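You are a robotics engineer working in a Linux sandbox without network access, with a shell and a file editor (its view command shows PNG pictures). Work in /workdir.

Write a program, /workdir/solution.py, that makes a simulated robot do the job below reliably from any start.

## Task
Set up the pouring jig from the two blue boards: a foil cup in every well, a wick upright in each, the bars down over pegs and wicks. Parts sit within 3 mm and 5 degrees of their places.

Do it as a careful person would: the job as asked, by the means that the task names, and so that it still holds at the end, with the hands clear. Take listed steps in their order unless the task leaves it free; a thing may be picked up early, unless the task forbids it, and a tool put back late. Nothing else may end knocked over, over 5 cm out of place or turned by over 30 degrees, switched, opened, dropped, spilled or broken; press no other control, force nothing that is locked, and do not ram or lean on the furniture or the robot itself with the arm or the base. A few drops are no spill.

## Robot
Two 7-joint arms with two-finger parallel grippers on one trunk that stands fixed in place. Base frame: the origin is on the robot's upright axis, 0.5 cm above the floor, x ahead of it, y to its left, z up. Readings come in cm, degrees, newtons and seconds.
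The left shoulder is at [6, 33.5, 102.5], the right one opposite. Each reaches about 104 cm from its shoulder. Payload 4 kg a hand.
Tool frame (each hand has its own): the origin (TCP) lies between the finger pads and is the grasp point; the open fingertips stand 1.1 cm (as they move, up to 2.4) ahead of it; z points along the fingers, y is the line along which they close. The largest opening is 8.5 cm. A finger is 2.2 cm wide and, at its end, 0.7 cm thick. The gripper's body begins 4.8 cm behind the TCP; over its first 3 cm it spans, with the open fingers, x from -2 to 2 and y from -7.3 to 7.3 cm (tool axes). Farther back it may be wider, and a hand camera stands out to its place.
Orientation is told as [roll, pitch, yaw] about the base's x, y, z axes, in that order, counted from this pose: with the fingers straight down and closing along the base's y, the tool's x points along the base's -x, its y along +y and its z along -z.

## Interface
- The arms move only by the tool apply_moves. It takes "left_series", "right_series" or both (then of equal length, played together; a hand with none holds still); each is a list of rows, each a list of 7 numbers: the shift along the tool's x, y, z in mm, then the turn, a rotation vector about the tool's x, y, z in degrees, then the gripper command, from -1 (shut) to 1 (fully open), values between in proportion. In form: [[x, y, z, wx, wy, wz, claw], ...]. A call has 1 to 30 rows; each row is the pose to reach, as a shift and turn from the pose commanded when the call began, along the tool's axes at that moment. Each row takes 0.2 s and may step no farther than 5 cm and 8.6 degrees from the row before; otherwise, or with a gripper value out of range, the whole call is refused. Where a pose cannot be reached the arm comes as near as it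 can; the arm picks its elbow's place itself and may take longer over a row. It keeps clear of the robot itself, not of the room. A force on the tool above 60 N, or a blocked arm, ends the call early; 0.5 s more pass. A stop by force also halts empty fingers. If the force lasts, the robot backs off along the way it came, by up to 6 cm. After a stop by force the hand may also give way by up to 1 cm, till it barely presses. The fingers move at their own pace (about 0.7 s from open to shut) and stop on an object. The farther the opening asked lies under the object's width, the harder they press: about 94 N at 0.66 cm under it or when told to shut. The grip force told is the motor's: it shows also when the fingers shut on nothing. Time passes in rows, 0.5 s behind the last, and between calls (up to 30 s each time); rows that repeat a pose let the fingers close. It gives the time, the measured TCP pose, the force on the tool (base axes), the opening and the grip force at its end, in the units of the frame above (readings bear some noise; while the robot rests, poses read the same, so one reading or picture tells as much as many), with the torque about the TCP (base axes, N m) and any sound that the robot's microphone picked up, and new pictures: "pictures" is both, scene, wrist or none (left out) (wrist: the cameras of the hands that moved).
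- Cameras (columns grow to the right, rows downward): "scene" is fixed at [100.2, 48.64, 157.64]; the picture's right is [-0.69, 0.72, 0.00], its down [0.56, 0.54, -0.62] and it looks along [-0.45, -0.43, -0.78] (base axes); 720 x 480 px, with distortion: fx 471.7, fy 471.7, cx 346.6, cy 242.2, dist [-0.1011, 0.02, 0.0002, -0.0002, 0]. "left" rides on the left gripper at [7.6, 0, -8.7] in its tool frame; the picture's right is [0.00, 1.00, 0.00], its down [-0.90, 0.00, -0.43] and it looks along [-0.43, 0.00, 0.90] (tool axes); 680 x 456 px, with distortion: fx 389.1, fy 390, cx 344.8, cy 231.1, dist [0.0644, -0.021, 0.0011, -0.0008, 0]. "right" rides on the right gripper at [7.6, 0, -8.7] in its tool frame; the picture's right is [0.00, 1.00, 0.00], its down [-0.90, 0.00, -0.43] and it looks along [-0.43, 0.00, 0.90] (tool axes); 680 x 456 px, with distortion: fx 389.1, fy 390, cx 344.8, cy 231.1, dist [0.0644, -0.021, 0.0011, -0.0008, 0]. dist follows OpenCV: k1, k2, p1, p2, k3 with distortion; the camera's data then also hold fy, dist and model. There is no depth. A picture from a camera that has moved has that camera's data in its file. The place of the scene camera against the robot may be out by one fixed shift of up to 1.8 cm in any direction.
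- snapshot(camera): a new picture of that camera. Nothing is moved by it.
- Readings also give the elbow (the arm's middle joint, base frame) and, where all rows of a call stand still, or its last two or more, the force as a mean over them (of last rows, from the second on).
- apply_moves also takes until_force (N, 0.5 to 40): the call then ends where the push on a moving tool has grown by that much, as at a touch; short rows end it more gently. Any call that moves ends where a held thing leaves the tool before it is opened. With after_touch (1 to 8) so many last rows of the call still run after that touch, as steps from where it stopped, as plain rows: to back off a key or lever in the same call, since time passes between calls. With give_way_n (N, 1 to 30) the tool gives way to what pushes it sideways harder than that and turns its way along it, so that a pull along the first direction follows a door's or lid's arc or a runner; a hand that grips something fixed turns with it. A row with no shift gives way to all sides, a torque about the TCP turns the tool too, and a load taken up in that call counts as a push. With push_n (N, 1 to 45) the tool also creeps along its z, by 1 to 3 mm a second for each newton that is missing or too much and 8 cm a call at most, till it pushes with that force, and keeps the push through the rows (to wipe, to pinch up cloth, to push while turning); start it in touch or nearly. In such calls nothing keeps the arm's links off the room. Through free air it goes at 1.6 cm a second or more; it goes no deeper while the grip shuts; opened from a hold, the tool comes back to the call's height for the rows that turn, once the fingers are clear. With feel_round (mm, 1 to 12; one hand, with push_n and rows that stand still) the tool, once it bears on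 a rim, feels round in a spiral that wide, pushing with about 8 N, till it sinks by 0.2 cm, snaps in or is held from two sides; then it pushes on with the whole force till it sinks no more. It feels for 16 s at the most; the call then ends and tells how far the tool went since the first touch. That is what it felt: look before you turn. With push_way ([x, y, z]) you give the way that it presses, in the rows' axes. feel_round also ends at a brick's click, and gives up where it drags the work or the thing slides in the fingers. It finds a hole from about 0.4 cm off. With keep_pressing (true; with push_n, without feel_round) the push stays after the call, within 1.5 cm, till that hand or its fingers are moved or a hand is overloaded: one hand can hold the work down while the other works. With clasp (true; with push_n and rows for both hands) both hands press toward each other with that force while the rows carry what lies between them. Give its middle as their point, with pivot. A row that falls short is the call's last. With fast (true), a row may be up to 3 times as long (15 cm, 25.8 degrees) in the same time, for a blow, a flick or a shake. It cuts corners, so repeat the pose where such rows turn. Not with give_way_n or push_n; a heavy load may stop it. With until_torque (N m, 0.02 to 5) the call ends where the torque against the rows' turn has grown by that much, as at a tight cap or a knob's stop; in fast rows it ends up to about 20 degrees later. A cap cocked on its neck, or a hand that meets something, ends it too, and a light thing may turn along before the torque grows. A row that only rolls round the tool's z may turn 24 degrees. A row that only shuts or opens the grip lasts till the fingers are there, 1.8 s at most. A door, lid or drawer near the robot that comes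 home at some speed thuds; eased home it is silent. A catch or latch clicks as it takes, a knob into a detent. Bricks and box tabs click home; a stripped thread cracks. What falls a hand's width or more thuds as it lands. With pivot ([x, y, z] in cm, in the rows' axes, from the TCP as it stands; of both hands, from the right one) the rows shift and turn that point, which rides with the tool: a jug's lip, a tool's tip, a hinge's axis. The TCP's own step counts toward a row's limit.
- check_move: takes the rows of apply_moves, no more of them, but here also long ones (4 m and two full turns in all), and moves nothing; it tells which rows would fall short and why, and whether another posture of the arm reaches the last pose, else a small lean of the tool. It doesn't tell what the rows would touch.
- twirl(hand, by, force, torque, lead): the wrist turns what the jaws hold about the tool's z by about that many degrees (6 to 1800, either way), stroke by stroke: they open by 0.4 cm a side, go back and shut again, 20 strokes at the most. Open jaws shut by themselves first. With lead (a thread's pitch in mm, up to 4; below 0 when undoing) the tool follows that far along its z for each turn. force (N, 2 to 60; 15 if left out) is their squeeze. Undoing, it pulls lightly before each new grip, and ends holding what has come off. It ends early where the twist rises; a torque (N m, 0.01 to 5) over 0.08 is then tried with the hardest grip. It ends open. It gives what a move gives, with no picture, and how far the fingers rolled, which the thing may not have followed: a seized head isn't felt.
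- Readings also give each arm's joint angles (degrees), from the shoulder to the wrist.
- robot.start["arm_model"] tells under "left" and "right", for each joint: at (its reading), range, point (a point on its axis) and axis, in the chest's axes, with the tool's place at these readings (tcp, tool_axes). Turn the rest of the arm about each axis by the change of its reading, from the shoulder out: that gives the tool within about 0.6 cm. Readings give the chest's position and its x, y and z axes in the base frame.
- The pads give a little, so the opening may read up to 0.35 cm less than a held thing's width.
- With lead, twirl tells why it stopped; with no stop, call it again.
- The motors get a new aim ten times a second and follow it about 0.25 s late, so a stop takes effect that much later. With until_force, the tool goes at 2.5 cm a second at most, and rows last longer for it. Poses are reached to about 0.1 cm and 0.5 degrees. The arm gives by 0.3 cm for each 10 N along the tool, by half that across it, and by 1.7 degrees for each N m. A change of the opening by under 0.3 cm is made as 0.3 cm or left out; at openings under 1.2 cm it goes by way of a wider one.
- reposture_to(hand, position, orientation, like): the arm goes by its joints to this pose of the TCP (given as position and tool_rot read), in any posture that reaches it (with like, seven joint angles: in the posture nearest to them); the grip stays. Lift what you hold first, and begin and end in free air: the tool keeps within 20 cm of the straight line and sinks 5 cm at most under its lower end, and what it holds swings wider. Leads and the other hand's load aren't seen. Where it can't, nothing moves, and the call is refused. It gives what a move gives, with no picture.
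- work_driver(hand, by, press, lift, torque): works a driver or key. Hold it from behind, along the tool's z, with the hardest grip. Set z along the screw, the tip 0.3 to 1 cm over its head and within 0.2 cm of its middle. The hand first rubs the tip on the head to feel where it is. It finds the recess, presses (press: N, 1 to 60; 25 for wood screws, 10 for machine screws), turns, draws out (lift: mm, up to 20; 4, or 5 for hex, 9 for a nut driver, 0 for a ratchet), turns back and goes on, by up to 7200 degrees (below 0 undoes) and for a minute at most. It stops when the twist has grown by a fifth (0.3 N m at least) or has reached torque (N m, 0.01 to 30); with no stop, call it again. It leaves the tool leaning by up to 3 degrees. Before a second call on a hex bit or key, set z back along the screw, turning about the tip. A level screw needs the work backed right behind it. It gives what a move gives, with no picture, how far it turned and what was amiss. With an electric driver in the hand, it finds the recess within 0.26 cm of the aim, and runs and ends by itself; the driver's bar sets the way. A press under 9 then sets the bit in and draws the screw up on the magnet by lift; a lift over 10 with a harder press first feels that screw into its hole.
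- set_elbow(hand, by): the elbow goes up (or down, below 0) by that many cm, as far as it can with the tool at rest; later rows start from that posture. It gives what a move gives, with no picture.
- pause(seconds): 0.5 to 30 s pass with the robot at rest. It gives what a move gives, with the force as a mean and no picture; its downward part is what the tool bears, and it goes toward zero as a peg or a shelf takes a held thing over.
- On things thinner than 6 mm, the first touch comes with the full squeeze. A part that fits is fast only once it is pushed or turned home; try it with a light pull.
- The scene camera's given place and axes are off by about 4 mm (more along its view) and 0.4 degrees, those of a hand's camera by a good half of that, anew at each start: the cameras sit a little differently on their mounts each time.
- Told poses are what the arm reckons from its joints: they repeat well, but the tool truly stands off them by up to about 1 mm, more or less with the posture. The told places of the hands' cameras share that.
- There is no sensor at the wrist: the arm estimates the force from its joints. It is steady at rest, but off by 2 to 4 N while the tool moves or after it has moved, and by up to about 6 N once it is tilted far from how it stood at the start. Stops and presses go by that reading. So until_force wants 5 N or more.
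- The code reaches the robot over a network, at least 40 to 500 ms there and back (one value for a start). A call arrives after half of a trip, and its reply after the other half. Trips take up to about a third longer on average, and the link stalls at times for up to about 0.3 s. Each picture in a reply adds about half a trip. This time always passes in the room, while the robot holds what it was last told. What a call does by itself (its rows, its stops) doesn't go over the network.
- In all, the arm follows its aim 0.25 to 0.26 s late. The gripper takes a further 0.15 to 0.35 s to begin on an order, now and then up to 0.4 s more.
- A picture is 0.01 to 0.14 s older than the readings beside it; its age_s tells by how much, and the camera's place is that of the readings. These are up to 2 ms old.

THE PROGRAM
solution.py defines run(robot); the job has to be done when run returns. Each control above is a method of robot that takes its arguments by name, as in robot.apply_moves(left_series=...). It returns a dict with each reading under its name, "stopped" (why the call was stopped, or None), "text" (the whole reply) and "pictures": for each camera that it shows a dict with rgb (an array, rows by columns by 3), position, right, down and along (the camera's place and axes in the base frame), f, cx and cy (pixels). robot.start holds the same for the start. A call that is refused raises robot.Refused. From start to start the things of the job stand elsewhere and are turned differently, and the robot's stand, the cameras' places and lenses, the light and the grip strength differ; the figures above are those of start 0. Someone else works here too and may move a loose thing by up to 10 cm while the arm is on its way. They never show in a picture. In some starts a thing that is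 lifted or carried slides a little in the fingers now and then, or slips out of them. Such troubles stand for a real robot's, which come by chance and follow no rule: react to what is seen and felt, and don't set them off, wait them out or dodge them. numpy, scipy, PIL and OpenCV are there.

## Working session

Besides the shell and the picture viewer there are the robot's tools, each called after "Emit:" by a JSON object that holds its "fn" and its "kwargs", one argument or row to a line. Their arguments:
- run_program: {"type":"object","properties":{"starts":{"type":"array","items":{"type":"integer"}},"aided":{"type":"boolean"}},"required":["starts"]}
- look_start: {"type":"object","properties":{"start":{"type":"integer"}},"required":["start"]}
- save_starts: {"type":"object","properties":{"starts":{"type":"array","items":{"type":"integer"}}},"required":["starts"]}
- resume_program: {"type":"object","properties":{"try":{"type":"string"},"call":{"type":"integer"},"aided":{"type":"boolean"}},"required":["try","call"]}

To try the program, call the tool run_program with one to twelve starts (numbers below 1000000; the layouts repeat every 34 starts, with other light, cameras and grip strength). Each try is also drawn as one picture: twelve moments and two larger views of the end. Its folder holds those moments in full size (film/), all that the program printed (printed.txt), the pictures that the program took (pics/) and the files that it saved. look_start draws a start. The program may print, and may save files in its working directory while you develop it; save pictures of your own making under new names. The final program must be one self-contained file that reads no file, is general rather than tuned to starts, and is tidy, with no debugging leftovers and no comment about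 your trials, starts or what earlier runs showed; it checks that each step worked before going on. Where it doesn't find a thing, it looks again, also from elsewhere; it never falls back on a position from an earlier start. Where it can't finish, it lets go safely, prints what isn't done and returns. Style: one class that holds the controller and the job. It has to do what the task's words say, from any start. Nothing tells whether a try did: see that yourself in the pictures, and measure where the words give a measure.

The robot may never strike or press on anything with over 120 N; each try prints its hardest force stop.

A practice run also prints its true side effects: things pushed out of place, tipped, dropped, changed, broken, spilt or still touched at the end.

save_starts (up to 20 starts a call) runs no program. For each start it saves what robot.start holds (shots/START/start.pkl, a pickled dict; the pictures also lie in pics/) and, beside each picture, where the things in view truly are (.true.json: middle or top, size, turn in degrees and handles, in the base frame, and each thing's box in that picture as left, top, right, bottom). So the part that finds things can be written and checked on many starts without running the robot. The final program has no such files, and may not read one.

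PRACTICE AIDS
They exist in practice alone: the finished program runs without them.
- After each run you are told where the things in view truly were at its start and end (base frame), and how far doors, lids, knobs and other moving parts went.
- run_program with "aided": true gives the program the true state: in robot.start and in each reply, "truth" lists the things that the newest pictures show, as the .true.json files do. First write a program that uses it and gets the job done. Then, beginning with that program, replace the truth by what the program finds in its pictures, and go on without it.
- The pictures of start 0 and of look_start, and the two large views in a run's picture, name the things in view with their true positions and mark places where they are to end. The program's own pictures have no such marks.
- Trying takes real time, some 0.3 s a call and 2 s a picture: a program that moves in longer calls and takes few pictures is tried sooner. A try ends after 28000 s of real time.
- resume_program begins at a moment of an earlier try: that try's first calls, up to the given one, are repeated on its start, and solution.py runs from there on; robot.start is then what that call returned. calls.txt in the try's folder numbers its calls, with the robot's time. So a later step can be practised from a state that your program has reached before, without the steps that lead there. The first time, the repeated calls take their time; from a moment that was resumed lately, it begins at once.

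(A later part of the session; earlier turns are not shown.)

```bash
cd /workdir && cat src/p1.py
```

```text
"""Sets up a tea light pouring jig: a cup in every well, a wick in every cup, bars on top.

Lengths are in cm, angles in degrees, places in the robot's base frame.
"""
from contextlib import suppress
from functools import cache
from itertools import permutations, product
from types import SimpleNamespace as Record

import cv2
import numpy as np
from scipy.spatial.transform import Rotation

# The robot.
HANDS = ("left", "right")
SHOULDER = {"left": np.array([6.0, 33.5, 102.5]), "right": np.array([6.0, -33.5, 102.5])}
UPPER_ARM, FOREARM, WRIST_BACK = 42.1, 31.4, 31.0
WRIST_NEAR, WRIST_FAR = 28.0, 71.8      # how far the wrist's centre may be from the shoulder
WRIST_ALOFT = np.array([48.0, 0.0, 34.0])
CAMERA_AT = np.array([7.6, 0.0, -8.7])
CAMERA_TILT = 25.5
WIDE_OPEN, NARROW_OPEN = 8.5, 0.7
FELT = 0.19                             # the least mean grip force that stands out from the noise
UP = np.array([0.0, 0.0, 1.0])
DOWN = np.diag([1.0, -1.0, -1.0])       # tool axes with the fingers down and the camera ahead
TOLD_ZERO = np.diag([-1.0, 1.0, -1.0])  # tool axes from which the robot counts its orientations
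HAND_BOXES = [(-2.0, 2.0, -4.0, 4.0, -7.8, -4.8), (-4.3, 4.3, -4.3, 4.3, -31.0, -7.8),
              (3.5, 9.8, -2.2, 2.2, -12.5, -8.0), (4.3, 7.5, -4.7, 4.7, -17.0, -14.0)]
PAD_EDGES = np.array([                  # edges of an open finger that its camera sees, in the tool frame
    [(1.1, 4.91, -2.4), (1.1, 4.91, -0.8)], [(1.1, 4.4, -2.4), (1.1, 4.4, 0.3)],
    [(-1.1, 4.26, -2.4), (-1.1, 4.26, 0.2)], [(-0.4, 4.25, 1.06), (0.4, 4.25, 1.06)],
    [(1.0, 4.38, 0.85), (1.0, 4.75, 0.85)], [(0.68, 4.5, -2.65), (0.68, 4.8, -2.65)]])

# The things. Heights count from the table top.
TABLE_GUESS = 76.0                      # only where the first look begins
JIG_HALF, JIG_TOP, WELL_FLOOR, WELL_RADIUS = np.array([12.5, 7.1]), 1.9, 1.4, 2.1
PEG_TOP, PEG_CAP = 5.5, 5.38
SAFE_HEIGHT = 6.4                       # nothing moves sideways below this
COLUMNS = (-8.7, -2.9, 2.9, 8.7)
WELLS = np.array([(a, b, WELL_FLOOR) for a in COLUMNS for b in (-2.6, 2.6)])
PEGS = np.array([(a, b, PEG_CAP) for a in COLUMNS for b in (-5.9, 5.9)])
BOARD_TOP = 0.8
BOARD_HALF = {"left": np.array([9.75, 9.75]), "right": np.array([13.0, 8.5])}
CUP_RADIUS, CUP_HEIGHT, CUP_FLOOR = 1.94, 1.6, 1.58
WICK_LENGTH, TAB_RADIUS = 3.5, 0.625
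LYING_TILT, LYING_HEIGHT = 98.5, 0.38   # how a wick rests on its tab's edge and its tip
BAR_HALF, BAR_HOLES, HOLE_RADII = np.array([7.0, 0.9, 0.45]), (-5.9, -2.6, 2.6, 5.9), (0.51, 0.45, 0.45, 0.51)

# Where a camera looks from: its aim's shift outward and to the left, its distance, its tilt outward
# and to the left, and its spin.
OVERHEAD_STATIONS = [(-3, 0, 30, 0, 0, 0), (-3, 0, 28, 12, 15, 0)]
CALIBRATION_STATIONS = [(0, 0, 22, 0, 20, 60), (-7, 0, 22, -10, 0, 25), (0, 0, 22, 0, -20, -60),
                        (0, 9, 22, 20, 0, -25), (0, 0, 17, 8, 0, 0), (0, -9, 22, 10, 0, 10)]
JIG_STATIONS = [(-2, 5, 22, -5, -22, 0), (-2, 4, 22, 25, 0, 0), (-2, -4, 22, 25, 0, 0), (-2, -5, 22, -5, 22, 0),
                (-2, 0, 24, -8, 0, 0)]
BOARD_STATIONS = [(-8, 8, 27, 10, -10, 0), (2, 8, 27, 0, -10, 0), (3, 0, 27, -3, 0, 0),
                  (2, -8, 27, 0, 10, 0), (-8, -8, 27, 10, 10, 0), (-9, 0, 27, 12, 0, 0)]
WIDE_STATIONS = [(17 * np.cos(a) - 3, 19 * np.sin(a), 30, 5, 0, 0) for a in np.radians(range(180, -180, -40))]
CLOSE_STATIONS = [(-1, 0, 21, 24, -17, 0), (-1, 0, 21, 24, 17, 0), (-1, 0, 21, -8, 0, 0)]


# ---------------------------------------------------------------- geometry

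def unit(v):
    return v / np.linalg.norm(v, axis=-1, keepdims=True)


def turn(axis, degrees):
    return cv2.Rodrigues(np.asarray(axis, float) * np.radians(degrees))[0]


def heading(v):
    return np.degrees(np.arctan2(v[1], v[0]))


def wrap(degrees, period=360.0):
    return (degrees + period / 2) % period - period / 2


def tilt_of(axis):
    return np.degrees(np.arctan2(np.hypot(axis[0], axis[1]), axis[2]))


def swing(axis):
    """The shortest turn from upright to that axis."""
    return turn(unit(np.array([1e-9 - axis[1], axis[0], 0.0])), tilt_of(axis))


def thing_at(middle, axes, score=1.0):
    """A cup, wick or bar; the last of its axes is upright once it is in place."""
    return Record(middle=middle, axes=axes, axis=axes[:, 2], score=score)


def distance(one, other):
    return np.linalg.norm(one.middle - other.middle)


def placed(pose, points):
    """Points of a thing that stands level at pose (x, y, z, yaw), in the base frame."""
    return np.asarray(points, float) @ turn(UP, pose[3]).T + pose[:3]


def tip_ahead(opening):
    """How far the finger tips stand ahead of the TCP."""
    return np.interp(opening, [1.8, 3.0, 4.5, 6.0, 8.5], [2.42, 2.35, 2.17, 1.88, 1.1])


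def finger_boxes(opening):
    """One finger and its links as boxes in the tool frame: (half x, y from, y to, z from, z to)."""
    y, z = opening / 2, tip_ahead(opening)
    return [(1.1, y, y + 0.7, z - 1.2, z), (1.15, y, y + 1.35, z - 3.75, z - 1.2),
            (1.4, y, y + 3.2, z - 5.2, z - 3.75), (1.9, min(y, 2.0), min(y + 5.6, 7.3), -7.8, z - 5.2)]


def outline(half, z, step):
    """Points round a rectangle, and the outward direction at each."""
    points, normals = [], []
    for axis, sign in product((0, 1), (-1, 1)):
        for along in np.arange(0.6 - half[1 - axis], half[1 - axis] - 0.5, step):
            point, normal = np.array([along, along, z]), np.zeros(3)
            point[axis], normal[axis] = sign * half[axis], sign
            points.append(point)
            normals.append(normal)
    return np.array(points), np.array(normals)


# ---------------------------------------------------------------- pictures

def make_view(picture, opening, camera):
    """A hand camera's picture with its corrected place and the pixels that the fingers leave free."""
    axes = np.stack([picture[k] for k in ("right", "down", "along")], 1).astype(float)
    view = Record(rgb=picture["rgb"].astype(np.float32), told=(np.array(picture["position"], float), axes),
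                  focal=np.array([picture["f"], picture["fy"]]), dist=picture["dist"],
                  middle=np.array([picture["cx"], picture["cy"]]))
    view.log = np.log(cv2.GaussianBlur(view.rgb, (0, 0), 0.7) + 12)
    view.blue = view.log[..., 2] - view.log[..., 0]
    view.pale = (view.log[..., 0] + view.log[..., 2]) / 2 - np.abs(view.blue - camera.grey)
    on_tool = mounted(Record(**{**vars(view), "told": camera.told}), camera.mount)
    hidden = np.zeros(view.blue.shape, np.uint8)
    for (x, y0, y1, z0, z1), side in product(finger_boxes(opening), (-1, 1)):
        corners = product((-x, x), (side * y0, side * y1), (max(z0, -6.0), min(z1 + 0.6, tip_ahead(opening))))
        cv2.fillConvexPoly(hidden, cv2.convexHull(project(on_tool, list(corners)).astype(np.int32)), 1)
    hidden = cv2.dilate(hidden, np.ones((15, 15), np.uint8))
    hidden[:3], hidden[-3:], hidden[:, :3], hidden[:, -3:] = 1, 1, 1, 1
    view.free = (1 - hidden).astype(np.float32)
    return mounted(view, camera.mount)


def mounted(view, mount):
    """The view with its camera shifted and turned by mount, in the camera's own axes."""
    eye, axes = view.told
    view.eye = eye + axes @ mount[:3]
    view.axes = axes @ Rotation.from_rotvec(mount[3:], degrees=True).as_matrix()
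    return view


def project(view, points):
    local = (np.asarray(points, float) - view.eye) @ view.axes
    x, y = np.moveaxis(local[..., :2] / np.maximum(local[..., 2:], 0.5), -1, 0)
    k1, k2, p1, p2, k3 = view.dist
    r = np.minimum(x * x + y * y, 2.0)
    gain = 1 + r * (k1 + r * (k2 + r * k3))
    bent = [x * gain + 2 * p1 * x * y + p2 * (r + 2 * x * x), y * gain + 2 * p2 * x * y + p1 * (r + 2 * y * y)]
    return np.stack(bent, -1) * view.focal + view.middle


def scale_at(view, point):
    """Pixels per cm at that point."""
    return view.focal[0] / max((point - view.eye) @ view.axes[:, 2], 3.0)


def sample(image, pixels):
    grid = np.ascontiguousarray(pixels, np.float32).reshape(len(pixels) if pixels.ndim > 1 else 1, -1, 2)
    values = cv2.remap(image, grid, None, cv2.INTER_LINEAR, borderMode=cv2.BORDER_REPLICATE)
    return values.reshape(pixels.shape[:-1] + image.shape[2:])


def in_sight(view, points):
    return sample(view.free, project(view, points)) > 0.99


def level_grid(middle, half, step):
    """A level grid of points round middle; rows run along x."""
    xs, ys = (np.arange(-h, h + step / 2, step) for h in half)
    return np.stack(np.broadcast_arrays(xs[:, None], ys[None], 0.0), -1) + middle


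def crest(profiles):
    """Where each row is highest, counted from its middle to a part of a sample, and how high."""
    rows, best = np.arange(len(profiles)), profiles[:, 1:-1].argmax(1) + 1
    a, b, c = (profiles[rows, best + k] for k in (-1, 0, 1))
    part = np.clip((a - c) / np.minimum(2 * (a - 2 * b + c), -1e-9), -1, 1)
    return best + part - (profiles.shape[1] - 1) / 2, np.where((b >= a) & (b >= c), b, 0.0)


def cross_cuts(view, points, tangents, reach):
    """Short pixel lines across a curve: their middles, directions and samples half a pixel apart."""
    pixels = project(view, points)
    along = unit(project(view, points + 0.05 * tangents) - pixels + 1e-9)
    across = np.stack([-along[:, 1], along[:, 0]], 1)
    count = int(2 * reach * scale_at(view, points.mean(0))) + 4
    return pixels, across, pixels[:, None] + across[:, None] * np.arange(-count, count + 1)[:, None] / 2


def find_edges(view, points, tangents, reach):
    """The sharpest change of colour across a curve: pixels, directions across, and which count."""
    pixels, across, cuts = cross_cuts(view, points, tangents, reach)
    colours = cv2.GaussianBlur(sample(view.rgb, cuts), (9, 1), 1.6)
    shift, sharp = crest(np.linalg.norm(colours[:, 2:] - colours[:, :-2], axis=2))
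    return pixels + across * shift[:, None] / 2, across, (sharp > 4) & (sample(view.free, cuts).min(1) > 0.99)


def find_spot(view, image, point, radius, reach):
    """The round bright spot of image nearest to a point: its pixel and its contrast."""
    scale, pixel = scale_at(view, point), project(view, point)
    size, span = radius * scale, int(reach * scale) + 2
    pad = int(4 * size) + 2
    steps = np.arange(-span - pad, span + pad + 1.0)
    patch = sample(image, np.stack(np.meshgrid(steps, steps), -1) + pixel)
    blob = cv2.GaussianBlur(patch, (0, 0), 0.6 * size) - cv2.GaussianBlur(patch, (0, 0), 1.1 * size)
    blob = blob[pad:-pad, pad:-pad]
    row, column = np.unravel_index(blob.argmax(), blob.shape)
    shift, contrast = crest(np.array([blob[row], blob[:, column]]))
    return pixel + shift, contrast.min() * (sample(view.free, pixel + shift) > 0.99)


def robust_fit(misses, state, scale, stiffness):
    """Gauss-Newton steps in which large misses count less and less; stiffness draws the state to zero."""
    state = np.array(state, float)
    spring = np.eye(len(state)) * stiffness
    for width in scale * np.array([4.0, 2.5, 1.5, 1.0, 1.0, 1.0]):
        miss = misses(state)
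        slopes = np.stack([(misses(state + 1e-3 * step) - miss) / 1e-3 for step in np.eye(len(state))], 1)
        weighed = slopes / (1 + (miss[:, None] / width) ** 2)
        state -= np.linalg.solve(weighed.T @ slopes + spring + 1e-3 * np.eye(len(state)),
                                 weighed.T @ miss + spring @ state)
    return state


def stamp(points, weights, step):
    """A filter kernel that sums weights at these level offsets."""
    cells = np.round(points[:, :2] / step).astype(int)
    half = np.abs(cells).max()
    kernel = np.zeros((2 * half + 1, 2 * half + 1), np.float32)
    np.add.at(kernel, tuple((cells + half).T), weights)
    return kernel


def slide(image, kernel):
    return cv2.filter2D(image.astype(np.float32), -1, kernel, borderType=cv2.BORDER_REPLICATE)


def ring_scores(view, grid, step, radius, faint):
    """For each point of a level grid, how much of a ring round it is lined with edges (1 at most)."""
    pixels = project(view, grid)
    flat = cv2.GaussianBlur(sample(view.log, pixels), (0, 0), 0.6)
    edge = ((np.gradient(flat, axis=0) + 1j * np.gradient(flat, axis=1)) ** 2).mean(2)
    edge *= sample(view.free, pixels) / (np.abs(edge) + faint ** 2)
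    angles = np.linspace(0, 2 * np.pi, 180, endpoint=False)
    ring = radius * np.stack([np.cos(angles), np.sin(angles)], 1)
    return (slide(edge.real, stamp(ring, np.cos(2 * angles) / 180, step))
            + slide(edge.imag, stamp(ring, np.sin(2 * angles) / 180, step)))


# ---------------------------------------------------------------- finding the jig and the boards

def search_jig(views, table, middle, half):
    """The pose at which eight rings lie like the wells, or None."""
    step = 0.16
    grid = level_grid([*middle[:2], table + JIG_TOP], half, step)
    rings = np.max([ring_scores(v, grid + UP * rise, step, radius, 0.025) for v in views
                    for rise, radius in ((0.0, WELL_RADIUS), (WELL_FLOOR + CUP_HEIGHT - JIG_TOP, CUP_RADIUS))], 0)
    rings = cv2.GaussianBlur(cv2.dilate(rings, np.ones((3, 3), np.uint8)), (0, 0), 0.8)
    best, pose = 0.38, None
    for yaw in np.arange(-180.0, 0.0, 1.5):
        score = slide(rings, stamp(WELLS @ turn(UP, yaw).T, 1 / 8, step))
        if score.max() > best:
            best, pose = score.max(), np.array([*grid.reshape(-1, 3)[score.argmax()][:2], table, yaw])
    return pose


def jig_marks(view, pose, reach):
    """The jig's top edges and (counted thrice) peg caps in a view: points on the jig, pixels and directions."""
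    points, normals = outline(JIG_HALF, JIG_TOP, 1.2)
    world, outward = placed(pose, points), normals @ turn(UP, pose[3]).T
    pixels, across, good = find_edges(view, world, np.cross(UP, outward), reach)
    good &= ((view.eye - world) * outward).sum(1) < 0
    marks = list(zip(points[good], pixels[good], across[good]))
    for peg in PEGS:
        pixel, contrast = find_spot(view, view.blue, placed(pose, peg), 0.22, reach)
        if contrast > 0.04:
            marks += [(peg, pixel, way) for way in np.eye(2)] * 3
    return [np.array([m[k] for m in marks]).reshape(-1, size) for k, size in enumerate((3, 2, 2))]


def mark_misses(view, pose, marks):
    points, pixels, across = marks
    return ((project(view, placed(pose, points)) - pixels) * across).sum(1)


def fit_jig(views, pose, reaches=(0.5, 0.25), freedom=3):
    """Refines the jig's x, y and yaw (with freedom 4, also its height); tells if its marks agree."""
    ways = np.eye(4)[[0, 1, 3, 2][:freedom]]
    for reach in reaches:
        marks = [jig_marks(v, pose, reach) for v in views]

        def misses(x):
            return np.concatenate([mark_misses(v, pose + x @ ways, m) for v, m in zip(views, marks)])
        pose = pose + robust_fit(misses, np.zeros(freedom), 3 * reach, 0.3) @ ways
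    agree = np.abs(misses(np.zeros(freedom))) < 3.3
    pegs = agree[np.concatenate([points[:, 2] == PEG_CAP for points, _, _ in marks])].reshape(-1, 6).all(1).sum()
    due = sum(in_sight(view, placed(pose, PEGS)).sum() for view in views)
    return pose, agree.sum() > max(16, 0.55 * len(agree)) and pegs > 0.4 * due


def calibrate(views, pose, camera):
    """Sets the camera's true place and its grey from its finger pads and views all round the jig.

    Gives the jig's pose, or None where the views do not agree on one.
    """
    pads = Record(**{**vars(views[0]), "told": camera.told, "free": np.ones_like(views[0].free),
                     "rgb": np.mean([v.rgb for v in views], 0)})
    ends = np.concatenate([PAD_EDGES, PAD_EDGES * [1, -1, 1]])
    points = np.linspace(ends[:, 0], ends[:, 1], 6).reshape(-1, 3)
    tangents = np.tile(unit(ends[:, 1] - ends[:, 0]), (6, 1))
    state = np.r_[fit_jig(views, pose, (1.0, 0.6), 4)[0], camera.mount]
    for reach, scale, pad_weight in ((0.6, 1.5, 0), (0.3, 0.6, 0), (0.3, 1.0, 4), (0.2, 0.6, 4)):
        marks = [jig_marks(mounted(v, state[4:]), state[:4], reach) for v in views]
        pixels, across, good = find_edges(mounted(pads, state[4:]), points, tangents, reach / 2.5)

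        def misses(x):
            on_jig = [mark_misses(mounted(v, x[4:]), x[:4], m) for v, m in zip(views, marks)]
            on_pads = ((project(mounted(pads, x[4:]), points) - pixels) * across).sum(1)[good]
            return np.concatenate(on_jig + [on_pads] * pad_weight)
        state = robust_fit(misses, state, scale, scale ** 2 * np.repeat([0, 20, 60], [4, 5, 1]))
    alone = [fit_jig([mounted(view, state[4:])], state[:4]) for view in views]
    if sum(not found or np.abs(pose - state[:4])[:2].max() > 0.2 for pose, found in alone) > 2:
        return None
    camera.mount = state[4:]
    face = list(product([1.1], (-4.65, 4.65), np.linspace(-2.3, 0.0, 8)))
    red, _, blue = np.log(sample(pads.rgb, project(mounted(pads, camera.mount), face)).mean(0) + 12)
    camera.grey = blue - red
    return state[:4]


def search_board(views, table, middle, half, board_half):
    """The pose of the blue rectangle of that size, or None."""
    step = 0.3
    grid = level_grid([*middle[:2], table + BOARD_TOP], half, step)
    slope, seen = np.zeros((2,) + grid.shape[:2]), 1e-6
    for view in views:
        pixels = project(view, grid)
        change = np.array(np.gradient(cv2.GaussianBlur(sample(view.blue, pixels), (0, 0), 0.8)))
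        free = sample(view.free, pixels)
        slope, seen = slope + free * change / (np.hypot(*change) + 0.12), seen + free
    points, normals = outline(board_half, 0.0, step)
    best, pose = 0.3, None
    for yaw in np.arange(-180.0, 0.0, 1.5):
        spin = turn(UP, yaw).T
        score = sum(slide(slope[k] / seen, stamp(points @ spin, -(normals @ spin)[:, k] / len(points), step))
                    for k in (0, 1))
        if score.max() > best:
            best, pose = score.max(), np.array([*grid.reshape(-1, 3)[score.argmax()][:2], table, yaw])
    return pose
```

```bash
cd /workdir && cat src/p2.py src/p3.py; cat build.py; for f in src/x5.py t47.py t48.py lib.py sub.py; do echo "--- $f"; cat $f; done; ls src
```

```text
# ---------------------------------------------------------------- finding cups

def circle(axes, count):
    """Unit vectors all round each of these axes."""
    first = unit(np.cross(axes, [0.8, 0.5, 0.01]))
    angles = np.linspace(0, 2 * np.pi, count, endpoint=False)[:, None]
    return first[..., None, :] * np.cos(angles) + np.cross(axes, first)[..., None, :] * np.sin(angles)


def leaning(tilts, count):
    """Directions at these tilts from upright, count of them all round for each."""
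    return np.array([turn(UP, 360 * k / count) @ turn([0, 1, 0], tilt) @ UP
                     for tilt in tilts for k in range(count if tilt else 1)])


def peaks(score, grid, least, apart, most):
    """The highest points of a map that lie well apart."""
    score, found = score.copy(), []
    while len(found) < most and score.max() > least:
        found.append(grid.reshape(-1, 3)[score.argmax()])
        score[np.linalg.norm(grid - found[-1], axis=-1) < apart] = least
    return found


def rim_scores(view, middles, axes):
    """How clearly a pale rim shows for each middle and axis, and the part of it that is in sight."""
    base, spokes = middles.mean(0), circle(axes, 20)
    shifts = (project(view, middles) - project(view, base))[:, None, None].astype(np.float32)
    inner, outer = (shifts + project(view, base + (CUP_RADIUS + d) * spokes).astype(np.float32) for d in (-0.15, 0.2))
    free = sample(view.free, outer)
    drop = np.clip((sample(view.pale, inner) - sample(view.pale, outer)) / 0.3, -0.5, 1)
    return (drop * free).mean(2), free.mean(2)


def fit_cup(views, cup, held=False):
    """Refines a cup's rim; its score is the part of the rim that lies on edges.

    A held cup is only shifted, square to its own y.
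    """
    rim, axes = cup.middle + cup.axis * CUP_HEIGHT / 2, cup.axes
    for reach in (0.3, 0.2, 0.15):
        spokes, marks = circle(axes[:, 2], 48), []
        for view in views:
            pixels, across, cuts = cross_cuts(view, rim + CUP_RADIUS * spokes, np.cross(axes[:, 2], spokes), reach)
            pale = cv2.GaussianBlur(np.exp(sample(view.pale, cuts)), (9, 1), 1.4)
            outward = np.sign(((pixels - project(view, rim)) * across).sum(1))[:, None]
            shift, drop = crest((pale[:, :-2] - pale[:, 2:]) * outward)
            marks.append((pixels + across * shift[:, None] / 2, across, drop > 0.02 * pale.mean(1),
                          sample(view.free, cuts).min(1) > 0.99))

        def misses(x):
            points = rim + axes @ x[:3] + (CUP_RADIUS + x[5]) * (spokes + np.cross(axes[:, :2] @ x[3:5], spokes))
            return np.concatenate([((project(v, points) - pixels) * across).sum(1)[sharp & free] / scale_at(v, rim)
                                   for v, (pixels, across, sharp, free) in zip(views, marks)]) * 15
        state = robust_fit(misses, np.zeros(6), 0.8, [1, 1e6, 100, 1e6, 1e6, 2000] if held else [1, 1, 10, 60, 60, 2000])
        score = (np.abs(misses(state)) < 1.2).sum() / max(sum(m[3].sum() for m in marks), min(24 * len(views), 60))
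        rim, axes = rim + axes @ state[:3], axes @ Rotation.from_rotvec([*state[3:5], 0]).as_matrix()
    return thing_at(rim - axes[:, 2] * CUP_HEIGHT / 2, swing(axes[:, 2]), score)


def search_cups(views, table, middle, half):
    """All cups that stand mouth up in that area."""
    step = 0.3
    grid = level_grid([*middle[:2], table + 2.0], half, step)
    spokes = circle(UP, 24)
    kernel = stamp(np.concatenate([spokes * r for r in (0.6, 1.3, 3.0)]), np.repeat([1, 1, -2], 24) / 48, step)
    blobs, seen = 0.0, 0.3
    for view in views:
        pixels = project(view, grid)
        free = sample(view.free, pixels)
        blobs, seen = blobs + free * slide(sample(view.pale, pixels), kernel), seen + free
    axes, cups = leaning((0, 15, 26), 12), []
    for spot in peaks(blobs / seen, grid, 0.2, 3.0, 36):
        middles = np.concatenate([level_grid(spot + [0, 0, z], (1.2, 1.2), 0.2).reshape(-1, 3)
                                  for z in np.arange(-0.4, 1.7, 0.4)])
        score, free = np.sum([rim_scores(v, middles, axes) for v in views], 0)
        score = score / np.maximum(free, 1.5)
        where, which = np.unravel_index(score.argmax(), score.shape)
        if score.max() > 0.65:
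            cup = fit_cup(views, thing_at(middles[where] - axes[which] * CUP_HEIGHT / 2, swing(axes[which])))
            cups.append(thing_at(cup.middle, cup.axes, (cup.score + score.max()) / 2))
    return best_apart(cups, 0.69, 2.0)


# ---------------------------------------------------------------- finding wicks

def wick_on(foot, axis, score):
    return thing_at(foot + axis * WICK_LENGTH / 2, swing(axis), score)


def foot_of(wick):
    return wick.middle - wick.axis * WICK_LENGTH / 2


def agreement(views, images, points):
    """The mean of the views' images at these points; low where under three views see them."""
    pixels = [project(v, points) for v in views]
    frees = [sample(v.free, p) for v, p in zip(views, pixels)]
    return sum(sample(i, p) * f for i, p, f in zip(images, pixels, frees)) / np.maximum(sum(frees), min(len(views), 2.5))


def band(image, size):
    """What stands out in an image at about that radius in pixels."""
    return cv2.GaussianBlur(image, (0, 0), 0.5 * size) - cv2.GaussianBlur(image, (0, 0), 1.3 * size)


def stem_marks(view, points, axis, reach, pale):
    """The middle of a thin line across each point: pixels, directions, contrast, and which are in sight.

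    With pale, only a line that is paler than both its sides counts.
    """
    pixels, across, cuts = cross_cuts(view, points, axis, reach)
    aside = across[:, None] * (0.17 * scale_at(view, points.mean(0)) + 2)
    image = view.pale[..., None] if pale else view.log
    middle, one, other = (cv2.GaussianBlur(sample(image, cuts + k * aside), (9, 1), 1.5) for k in (0, 1, -1))
    if pale:
        shift, height = crest(np.exp(middle) - (np.exp(one) + np.exp(other)) / 2)
        contrast = middle - np.maximum(one, other)
    else:
        stands_out = np.linalg.norm(middle - (one + other) / 2, axis=2)
        contrast = stands_out - np.linalg.norm(one - other, axis=2) / 2
        shift, height = crest(stands_out + contrast)
    contrast = contrast[np.arange(len(points)), np.round(shift + (cuts.shape[1] - 1) / 2).astype(int)] * (height > 0)
    side_on = np.linalg.norm(np.cross(unit(points - view.eye), axis), axis=1) > 0.2
    return pixels + across * shift[:, None] / 2, across, contrast, side_on & (sample(view.free, cuts).min(1) > 0.99)


def fit_standing(views, foot, reaches=(0.2, 0.12)):
    """Refines the place of an upright wick by its tab, stem and tip; the score is the part that agrees."""
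    spokes = circle(UP, 16)
    tab, stem = TAB_RADIUS * spokes + 0.04 * UP, np.linspace(1.2, 3.1, 10)[:, None] * UP
    shape = np.concatenate([tab, stem, np.tile(UP * (WICK_LENGTH - 0.05), (10, 1))])
    for reach in reaches:
        marks = []
        for view in views:
            rim, rim_across, sharp = find_edges(view, foot + tab, np.cross(UP, spokes), reach)
            line, line_across, contrast, side_on = stem_marks(view, foot + stem, UP, reach, False)
            dot, bright = find_spot(view, view.pale, foot + shape[-1], 0.13, reach)
            marks.append((np.concatenate([rim, line, np.tile(dot, (10, 1))]),
                          np.concatenate([rim_across, line_across, np.tile(np.eye(2), (5, 1))]),
                          np.r_[sharp, contrast > 0.05, [bright > 0.02] * 10],
                          np.r_[[True] * 16, side_on, [True] * 10] & in_sight(view, foot + shape)))

        def misses(x):
            return np.concatenate([((project(v, foot + [*x, 0] + shape) - pixels) * across).sum(1)[good & seen]
                                   * 16 / max(scale_at(v, foot), 16) for v, (pixels, across, good, seen) in zip(views, marks)])
        foot = foot + [*robust_fit(misses, np.zeros(2), 0.6, 1.0), 0]
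    return wick_on(foot, UP, (np.abs(misses(np.zeros(2))) < 1.2).sum() / max(sum(m[3].sum() for m in marks), 30))


def fit_tip(views, wick):
    """Refines an upright wick of which only the end shows; the score is the part of it that agrees."""
    tip = wick.middle + UP * (WICK_LENGTH / 2 - 0.05)
    spots = [find_spot(view, view.pale, tip, 0.13, 0.35) for view in views]

    def misses(x):
        return np.concatenate([project(view, tip + [*x, 0]) - pixel for view, (pixel, _) in zip(views, spots)])
    shift = robust_fit(misses, np.zeros(2), 1.0, 0.5)
    agree = (np.linalg.norm(misses(shift).reshape(-1, 2), axis=1) < 3) & [bright > 0.03 for _, bright in spots]
    return thing_at(wick.middle + [*shift, 0], wick.axes, agree.sum() / max(sum(in_sight(v, tip) for v in views), 2))


def search_standing(views, level, middle, half):
    """The wicks that stand on a surface at that level: a round tab, and a bright tip right over it."""
    step = 0.1
    grid = level_grid([*middle[:2], level], half, step)
    dots = [cv2.dilate(np.clip(band(v.pale, 0.1 * scale_at(v, grid.mean((0, 1))) + 1) / 0.14, 0, 1), np.ones((2, 2)))
            for v in views]
    tips = agreement(views, dots, grid + UP * (WICK_LENGTH - 0.05))
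    frees = [sample(v.free, project(v, grid)) for v in views]
    tabs = sum(ring_scores(v, grid, step, TAB_RADIUS, 0.03) for v in views) / np.maximum(sum(frees), min(len(views), 2.5))
    return [fit_standing(views, spot) for spot in peaks(tips * np.maximum(tabs, 0), grid, 0.15, 1.0, 14)]


def search_cup_floor(views, seat):
    """What looks most like a wick that stands anywhere in the cup round that seat."""
    step, foot = 0.05, foot_of(seat)
    grid = level_grid(foot, (2.0, 2.0), step)
    tabs = sum(ring_scores(v, grid, step, TAB_RADIUS, 0.03) for v in views) * (np.linalg.norm(grid - foot, axis=2) < 1.25)
    return max((fit_standing(views, spot) for spot in [foot] + peaks(tabs, grid, 0.0, 0.25, 3)), key=lambda w: w.score)


def tab_score(views, foot, axis):
    """How much two spots beside the stem's end differ from what is round them."""
    changes = []
    for view in views:
        aside = unit(np.cross(foot - view.eye, axis) + 1e-9)
        ahead = np.cross(aside, unit(foot - view.eye))
        points = foot + np.array([[side * a * aside + b * ahead for side in (-1, 1)]
                                  for a, b in ((0.42, 0), (0.95, 0), (0.42, 0.85), (0.42, -0.85))])
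        if in_sight(view, points).all():
            colours = sample(view.log, project(view, points))
            changes.append(np.minimum(np.linalg.norm(colours[1:] - colours[0], axis=2).min(0) / 0.3, 1).mean())
    return np.mean(changes) if changes else 0.0


def fit_lying(views, middle, axis, table=0.0):
    """Refines the line of a stem that lies or leans, then finds its ends and which of them has the tab."""
    along = np.linspace(-1.2, 1.2, 13)[:, None]
    for reach in (0.25, 0.12):
        ways = circle(axis, 4)[:2]
        marks = [stem_marks(v, middle + along * axis, axis, reach, True) for v in views]

        def misses(x):
            points = middle + x[:2] @ ways + along * (axis + x[2:] @ ways)
            return np.concatenate([((project(v, points) - pixels) * across).sum(1)[seen & (contrast > 0.15)]
                                   for v, (pixels, across, contrast, seen) in zip(views, marks)])
        state = robust_fit(misses, np.zeros(4), 0.6, 3.0)
        middle, axis = middle + state[:2] @ ways, unit(axis + state[2:] @ ways)
    along = np.arange(-4.0, 4.01, 0.05)
    marks = [stem_marks(v, middle + along[:, None] * axis, axis, 0.0, True) for v in views]
    full = [max(np.median(m[2][np.abs(along) < 1.2]), 0.3) for m in marks]
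    profile = (sum(np.clip(contrast / f, 0, 1) * seen for f, (_, _, contrast, seen) in zip(full, marks))
               / np.maximum(sum(m[3] for m in marks), min(len(views), 2)))
    best = wick_on(middle, axis, 0.0)
    for way, tip in product((1, -1), np.arange(0.825, 2.6, 0.05)):
        back = tip - way * along
        stem, beyond = (back > 0) & (back < 2.6), (back < -0.2) & (back > -0.9) | (back > WICK_LENGTH + 0.5)
        step = profile[(back > 0) & (back < 0.4)].mean() - profile[(back < 0) & (back > -0.4)].mean()
        foot = middle + way * axis * (tip - WICK_LENGTH)
        if step > 0.3 and foot[2] - TAB_RADIUS * np.hypot(*axis[:2]) > table - 0.3:
            score = (profile[stem].mean() - profile[beyond].mean() + step + tab_score(views, foot, axis)) / 3
            score += 0.1 * (abs(tilt_of(way * axis) - LYING_TILT) < 5)
            if score > best.score:
                best = wick_on(foot, way * axis, score)
    return best


def search_lying(views, table, middle, half):
    """The wicks that lie or lean: pale lines of a wick's length on which the views agree."""
    lines, spots = [], []
    for view in views:
        size = 2 * int(0.22 * scale_at(view, np.array([*middle[:2], table])) + 1.5) + 1
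        thin = cv2.morphologyEx(view.pale, cv2.MORPH_TOPHAT, cv2.getStructuringElement(cv2.MORPH_ELLIPSE, (size, size)))
        lines.append(cv2.dilate(np.clip(thin / 0.3 - 0.4, 0, 1), np.ones((3, 3))))
    for height in (0.4, 1.2, 2.3, 3.0):
        grid = level_grid([*middle[:2], table + height], half, 0.14)
        agree = cv2.GaussianBlur(agreement(views, lines, grid), (0, 0), 0.8)
        top = (agree > 0.45) & (agree >= cv2.dilate(agree, np.ones((11, 11))))
        spots += zip(agree[top], grid[top])
    axes = np.concatenate([leaning([82], 72), leaning(np.arange(30, 91, 7.5), 48)])
    offsets, guesses = axes[:, None] * np.arange(-2.4, 2.5, 0.4)[:, None], []
    for _, spot in sorted(spots, key=lambda s: -s[0])[:500]:
        agree = cv2.blur(agreement(views, lines, spot + offsets) * (spot[2] + offsets[..., 2] > table), (7, 1))[:, 3:-3]
        which, where = np.unravel_index(agree.argmax(), agree.shape)
        guesses.append(Record(score=agree.max(), middle=spot + offsets[which, where + 3], axis=axes[which]))
    return [fit_lying(views, guess.middle, guess.axis, table) for guess in best_apart(guesses, 0.55, 0.5)[:80]]


def search_toppled(views, cup):
    """What looks most like a wick that has toppled in that cup, with its tab on the floor and its stem on the rim."""
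    azimuth, skew, tilt = np.radians(np.mgrid[0:360:3, -45:46:5, 50:76:2.5].reshape(3, -1))
    axes = np.stack([np.sin(tilt) * np.cos(azimuth + skew), np.sin(tilt) * np.sin(azimuth + skew), np.cos(tilt)], 1)
    rests = np.stack([CUP_RADIUS * np.cos(azimuth), CUP_RADIUS * np.sin(azimuth), 0.14 / np.sin(tilt)], 1)
    drop = rests[:, 2] + WELL_FLOOR + CUP_HEIGHT - CUP_FLOOR - TAB_RADIUS * np.sin(tilt)
    feet = rests - axes * (drop / axes[:, 2])[:, None]
    mouth, inside = cup.middle + UP * CUP_HEIGHT / 2, np.hypot(feet[:, 0], feet[:, 1]) < CUP_RADIUS - 0.3
    feet, axes = mouth + feet[inside, None], axes[inside]
    stem, spokes = feet + axes[:, None] * np.linspace(0.5, 3.4, 15)[:, None], circle(axes, 16)
    views = [view for view in views if in_sight(view, mouth + CUP_RADIUS * circle(UP, 8)).all()][:5]
    scores = np.zeros(len(axes))
    for view in views:
        def off_rim(points):
            rays = (points - view.eye) * (mouth[2] - view.eye[2]) / (points[..., 2:] - view.eye[2])
            return np.linalg.norm(view.eye + rays - mouth, axis=2) - CUP_RADIUS
        aside = 0.22 * unit(np.cross(axes[:, None], feet - view.eye))
        one, line, other = (sample(view.pale, project(view, stem + k * aside)) for k in (-1, 0, 1))
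        tab, floor = (sample(view.pale, project(view, feet + radius * spokes)) for radius in (0.55, 0.95))
        scores += (np.clip((line - np.maximum(one, other)) / 0.12, -0.3, 1) * (np.abs(off_rim(stem)) > 0.15)).mean(1)
        scores += (np.minimum(np.abs(tab - floor) / 0.3, 0.5) * (off_rim(feet + spokes) < -0.1)).mean(1)
    return wick_on(feet[scores.argmax(), 0], axes[scores.argmax()], scores.max() / max(len(views), 3))


def best_apart(things, least, apart):
    """The things that score that much, best first, without those that are near a better one."""
    kept = []
    for thing in sorted(things, key=lambda t: -t.score):
        if thing.score > least and all(distance(thing, other) > apart for other in kept):
            kept.append(thing)
    return kept


def fit_wick(views, wick):
    return fit_standing(views, foot_of(wick)) if tilt_of(wick.axis) < 5 else fit_lying(views, wick.middle, wick.axis)


def at_rest(wick, table):
    """The wick as it must be if it lies flat on the table, a board or the jig; otherwise as it was seen."""
    for height in table + LYING_HEIGHT + np.array([0.0, BOARD_TOP, JIG_TOP]):
        if abs(wick.middle[2] - height) < 0.25 and abs(tilt_of(wick.axis) - LYING_TILT) < 8:
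            axis = turn(UP, heading(wick.axis)) @ turn([0, 1, 0], LYING_TILT) @ UP
            return thing_at(np.array([*wick.middle[:2], height]), swing(axis), wick.score)
    return wick


def search_wicks(views, table, middle, half):
    """All that looks like a wick that stands or lies in that area."""
    wicks = [w for level in (0.0, BOARD_TOP, CUP_FLOOR, JIG_TOP)
             for w in search_standing(views, table + level, middle, half)]
    return wicks + [at_rest(w, table) for w in search_lying(views, table, middle, half) if -0.45 < w.axis[2] < 0.96]
import glob,sys,os
s=''.join(open(f).read() for f in sorted(glob.glob('/workdir/src/p[0-9].py')))
mode=sys.argv[1] if len(sys.argv)>1 else 'dbg'
if mode=='final': s=''.join(l for l in s.splitlines(True) if '# DEBUG' not in l)
else:
    if mode!='dbg': s+=open(f'/workdir/src/{mode}.py').read()
    s+=open('/workdir/src/dbg.py').read().replace('MAIN','JigSetter(_Proxy(robot)).run()' if mode=='dbg' else 'experiment(_Proxy(robot))')
open('/workdir/solution.py','w').write(s); compile(s,'solution.py','exec'); print(len(s.splitlines()),'lines')
--- src/x5.py

def experiment(robot):
    class J(JigSetter):
        drops = [-13.0, -7.3, -1.0, 4.6]
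        def fill(self, kind):
            for bar in list(self.loose["bar"]):
                plan = self.plan_transfer("right", BAR, bar, self.seat(BAR, 0)) or self.plan_transfer("right", BAR, bar, self.seat(BAR, 1))
                self.travel(plan.take); self.take(BAR, plan.take, plan.opening); self.forget(BAR, bar); y = self.drops.pop() + self.arm.jig[1]
                self.follow([p for p in self.path((self.raised(plan.put), 0.5)) if (p[0] + 2.4 * p[1][:, 2])[1] < y][::-4][::-1])
                self.held = None; self.grip(4.0)
            self.survey(BAR, self.inspect()); raise SystemExit
    with suppress(SystemExit): J(robot).run()
--- t47.py
from lib import *
for r,n in (('020_start81',769),('024_start101',823)):
    L=Log(r); print([t[:60] for m,t in notes(L,'approach') if m<n][-1],L.calls[n-1][2]['stopped'][:20],len(L.calls[n-1][1]['right_series']),[t[:150] for m,t in notes(L,'survey') if m>n][0])
for r,m,e in (('032_start185',122,134),('033_start190',113,130)):
    L=Log(r).setup(); j=planner(L); V=[L.view(n) for n in L.shots(1,e)[-11:]]
    for i in range(8): j.seated['cup'][i]=j.seat(CUP,i); j.seated['wick'][i]=j.seat(WICK,i)
    for b in search_bars(V,j.table,j.arm.jig,(16,24)):
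        j.loose['bar']=[b]; print(b.middle,[bool(j.plan_transfer('right',BAR,b,j.seat(BAR,i))) for i in range(4)])
--- t48.py
from lib import *
from multiprocessing import Pool
def one(r):
    L=Log(r).setup(); o=[]
    for m,_ in notes(L,'sits cup 0 5')[-3:]:
        t=time.time(); b=search_lanes([L.view(k) for k in L.shots(m-26,m)[-5:]],L.jig[hand_at(L,m)]); o.append('%.2f'%b.score+(' %s %d'%(b.middle,roll_of(b)) if b.score>.5 else ''))
    return r+' '+' | '.join(o)+' %.1fs'%(time.time()-t)
print('\n'.join(Pool().map(one,['031_start190','032_start185','033_start190','023_start68','023_start70','023_start73','023_start76','024_start181','024_start182','024_start186','024_start190'])))
--- lib.py
import glob,pickle,time
exec(''.join(open(f).read() for f in sorted(glob.glob('/workdir/src/p[0-9].py'))))
from data import *; from mont import mont
np.set_printoptions(precision=2,suppress=True,linewidth=200)
CAL=pickle.load(open('/workdir/cal.pkl','rb'))
def views_of(s,L,tag,h=HANDS): return [make_view(d['pictures'][d['cam']],8.5,CAL[s][d['cam']]) for d in L if d['tag']==tag and d['cam'] in h]
def bgr(v): return np.ascontiguousarray(v.rgb[...,::-1].astype(np.uint8))
def draw(im,v,P,col=(0,0,255),closed=False,k=1): cv2.polylines(im,[np.round(((project(v,P)+.5)*k-.5)*16).astype(np.int32)],closed,col,1,cv2.LINE_AA,4)
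def crop(v,P,r=3.2,n=220,im=None):
    p=project(v,P); k=n/(2*r*scale_at(v,P)); M=np.array([[k,0,n/2-k*p[0]],[0,k,n/2-k*p[1]]])
    return cv2.warpAffine(bgr(v) if im is None else im,M,(n,n),flags=cv2.INTER_CUBIC),M
def dots(im,M,v,P,col=(0,0,255)):
    for p in project(v,np.reshape(P,(-1,3))): cv2.circle(im,tuple(int(round(a)) for a in M@[*p,1]),1,col,-1)
def grey(a,lo,hi): return cv2.cvtColor(np.clip((a-lo)/(hi-lo)*255,0,255).astype(np.uint8),cv2.COLOR_GRAY2BGR)
import builtins,os
class Log:
    def __init__(s,d):
        s.d=sorted(glob.glob(f'/workdir/runs/*{d}'))[-1]; s.start,s.calls=pickle.load(open(s.d+'/log.pkl','rb')); F=sorted(glob.glob(s.d+'/pics/*.png'),key=lambda f:int(os.path.basename(f).split('_')[0])); s.files=dict(zip(s.shots()[::-1],F[::-1]))
    def reply(s,n):
        d=dict(s.calls[n-1][2]); d['pictures']={c:{**p,'rgb':cv2.imread(s.files[n])[...,::-1].copy()} for c,p in d['pictures'].items()}; return d
    def shots(s,a=0,b=9999): return [i+1 for i,c in enumerate(s.calls) if c[0]=='snapshot' and a<=i+1<=b]
    def state(s,n):
        while n>0 and s.calls[n-1][0]=='snapshot': n-=1
        return s.calls[n-1][2] if n else s.start
    def truth(s,n,name=''): return [t for t in s.calls[n-1][2].get('truth',[]) if name in t['name']]
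    def setup(s):
        f=s.d+'/setup.pkl'
        if not os.path.exists(f):
            j=JigSetter(Replay(s,True)); j.get_bearings(); pickle.dump((j.camera,j.jig,j.board),open(f,'wb'))
        s.camera,s.jig,s.board=pickle.load(open(f,'rb')); return s
    def view(s,n):
        (h,p),=s.reply(n)['pictures'].items(); return make_view(p,s.state(n)[h+'_gripper_width'],s.camera[h])
    def views(s,a,b): return [s.view(n) for n in s.shots(a,b)]
    def seat(s,kind,i,h=None): s.arm=Record(jig=s.jig[h or kind.hand]); return JigSetter.seat(s,kind,i)
class Replay:
    class Refused(Exception): pass
    def __init__(s,L,loose=False): s.L=L; s.start=L.start; s.n=0
    def __getattr__(s,name):
        def f(**k):
            s.n+=1; assert s.L.calls[s.n-1][0]==name,(s.n,name); return s.L.reply(s.n)
        return f
import re,ast
def notes(L,pat=''):
    return [(int(m[1]),m[2]) for m in (re.match(r'\[(\d+)\] (.*)',l) for l in open(L.d+'/notes.txt')) if m and re.match(pat,m[2])]
KIND={k.name:k for k in KINDS}
def helds(L):
    for n,t in notes(L,'held '):
        m=re.match(r'held (\w+) (\[.*?\]) (\[\[.*\]\])',t); yield n,KIND[m[1]],thing_at(np.array(ast.literal_eval(m[2])),np.array(ast.literal_eval(m[3])))
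def runs(p): return [os.path.basename(d) for d in sorted(glob.glob(f'/workdir/runs/{p}*'))]
def trace(L,a,b):
    N=notes(L)
    for n in range(a,b+1):
        name,k,d=L.calls[n-1]
        if name=='snapshot': print(n,'pic')
        else:
            h='left' if 'left_series' in k else 'right'; r=k.get(h+'_series',[[0]*7])
            print(n,h[0],len(r),round((r[-1][6]+1)*4.25,2),np.array(d[h+'_position']),np.round(d[h+'_tool_rot']),'F',np.round(d[h+'_wrist_force']),'w',d[h+'_gripper_width'],d[h+'_grip_force'],(d['stopped'] or '')[:60])
        for m,t in N:
            if m==n and not t.startswith('stop'): print('    ',t[:150])
def pose_at(L,n,h):
    s=L.state(n); return np.array(s[h+'_position'],float), Rotation.from_euler("xyz", s[h+"_tool_rot"], degrees=True).as_matrix()@np.diag([-1.,1,-1])
def hand_at(L,n): return list(L.calls[n-1][2]['pictures'])[0]
def planner(L,h='right'):
    j=JigSetter.__new__(JigSetter); j.arm=Record(hand=h,jig=L.jig[h],camera=L.camera[h]); j.table=L.jig[h][2]; j.board=L.board
    j.loose={k.name:[] for k in KINDS}; j.seated={k.name:{} for k in KINDS}; j.failed=[]; j.held=None; j.astray=[]
    return j
--- sub.py
def sub(f,*pairs):
    s=open('/workdir/src/'+f+'.py').read()
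    for a,b in pairs:
        assert a in s,(f,a); s=s.replace(a,b)
    open('/workdir/src/'+f+'.py','w').write(s)
def put(f,name,text):
    """replace def `name` (function or method) by text"""
    import re
    s=open('/workdir/src/'+f+'.py').read()
    m=re.search(r'^( *)def '+name+r'\(',s,re.M); ind=len(m.group(1))
    e=re.search(r'\n\n+(?= {0,%d}\S)'%ind,s[m.start():])
    end=m.start()+e.start() if e else len(s.rstrip())
    open('/workdir/src/'+f+'.py','w').write(s[:m.start()]+text.strip('\n')+s[end:])
c0.py
dbg.py
p1.py
p2.py
p3.py
p4.py
p5.py
p6.py
x1.py
x2.py
x3.py
x4.py
x5.py
```

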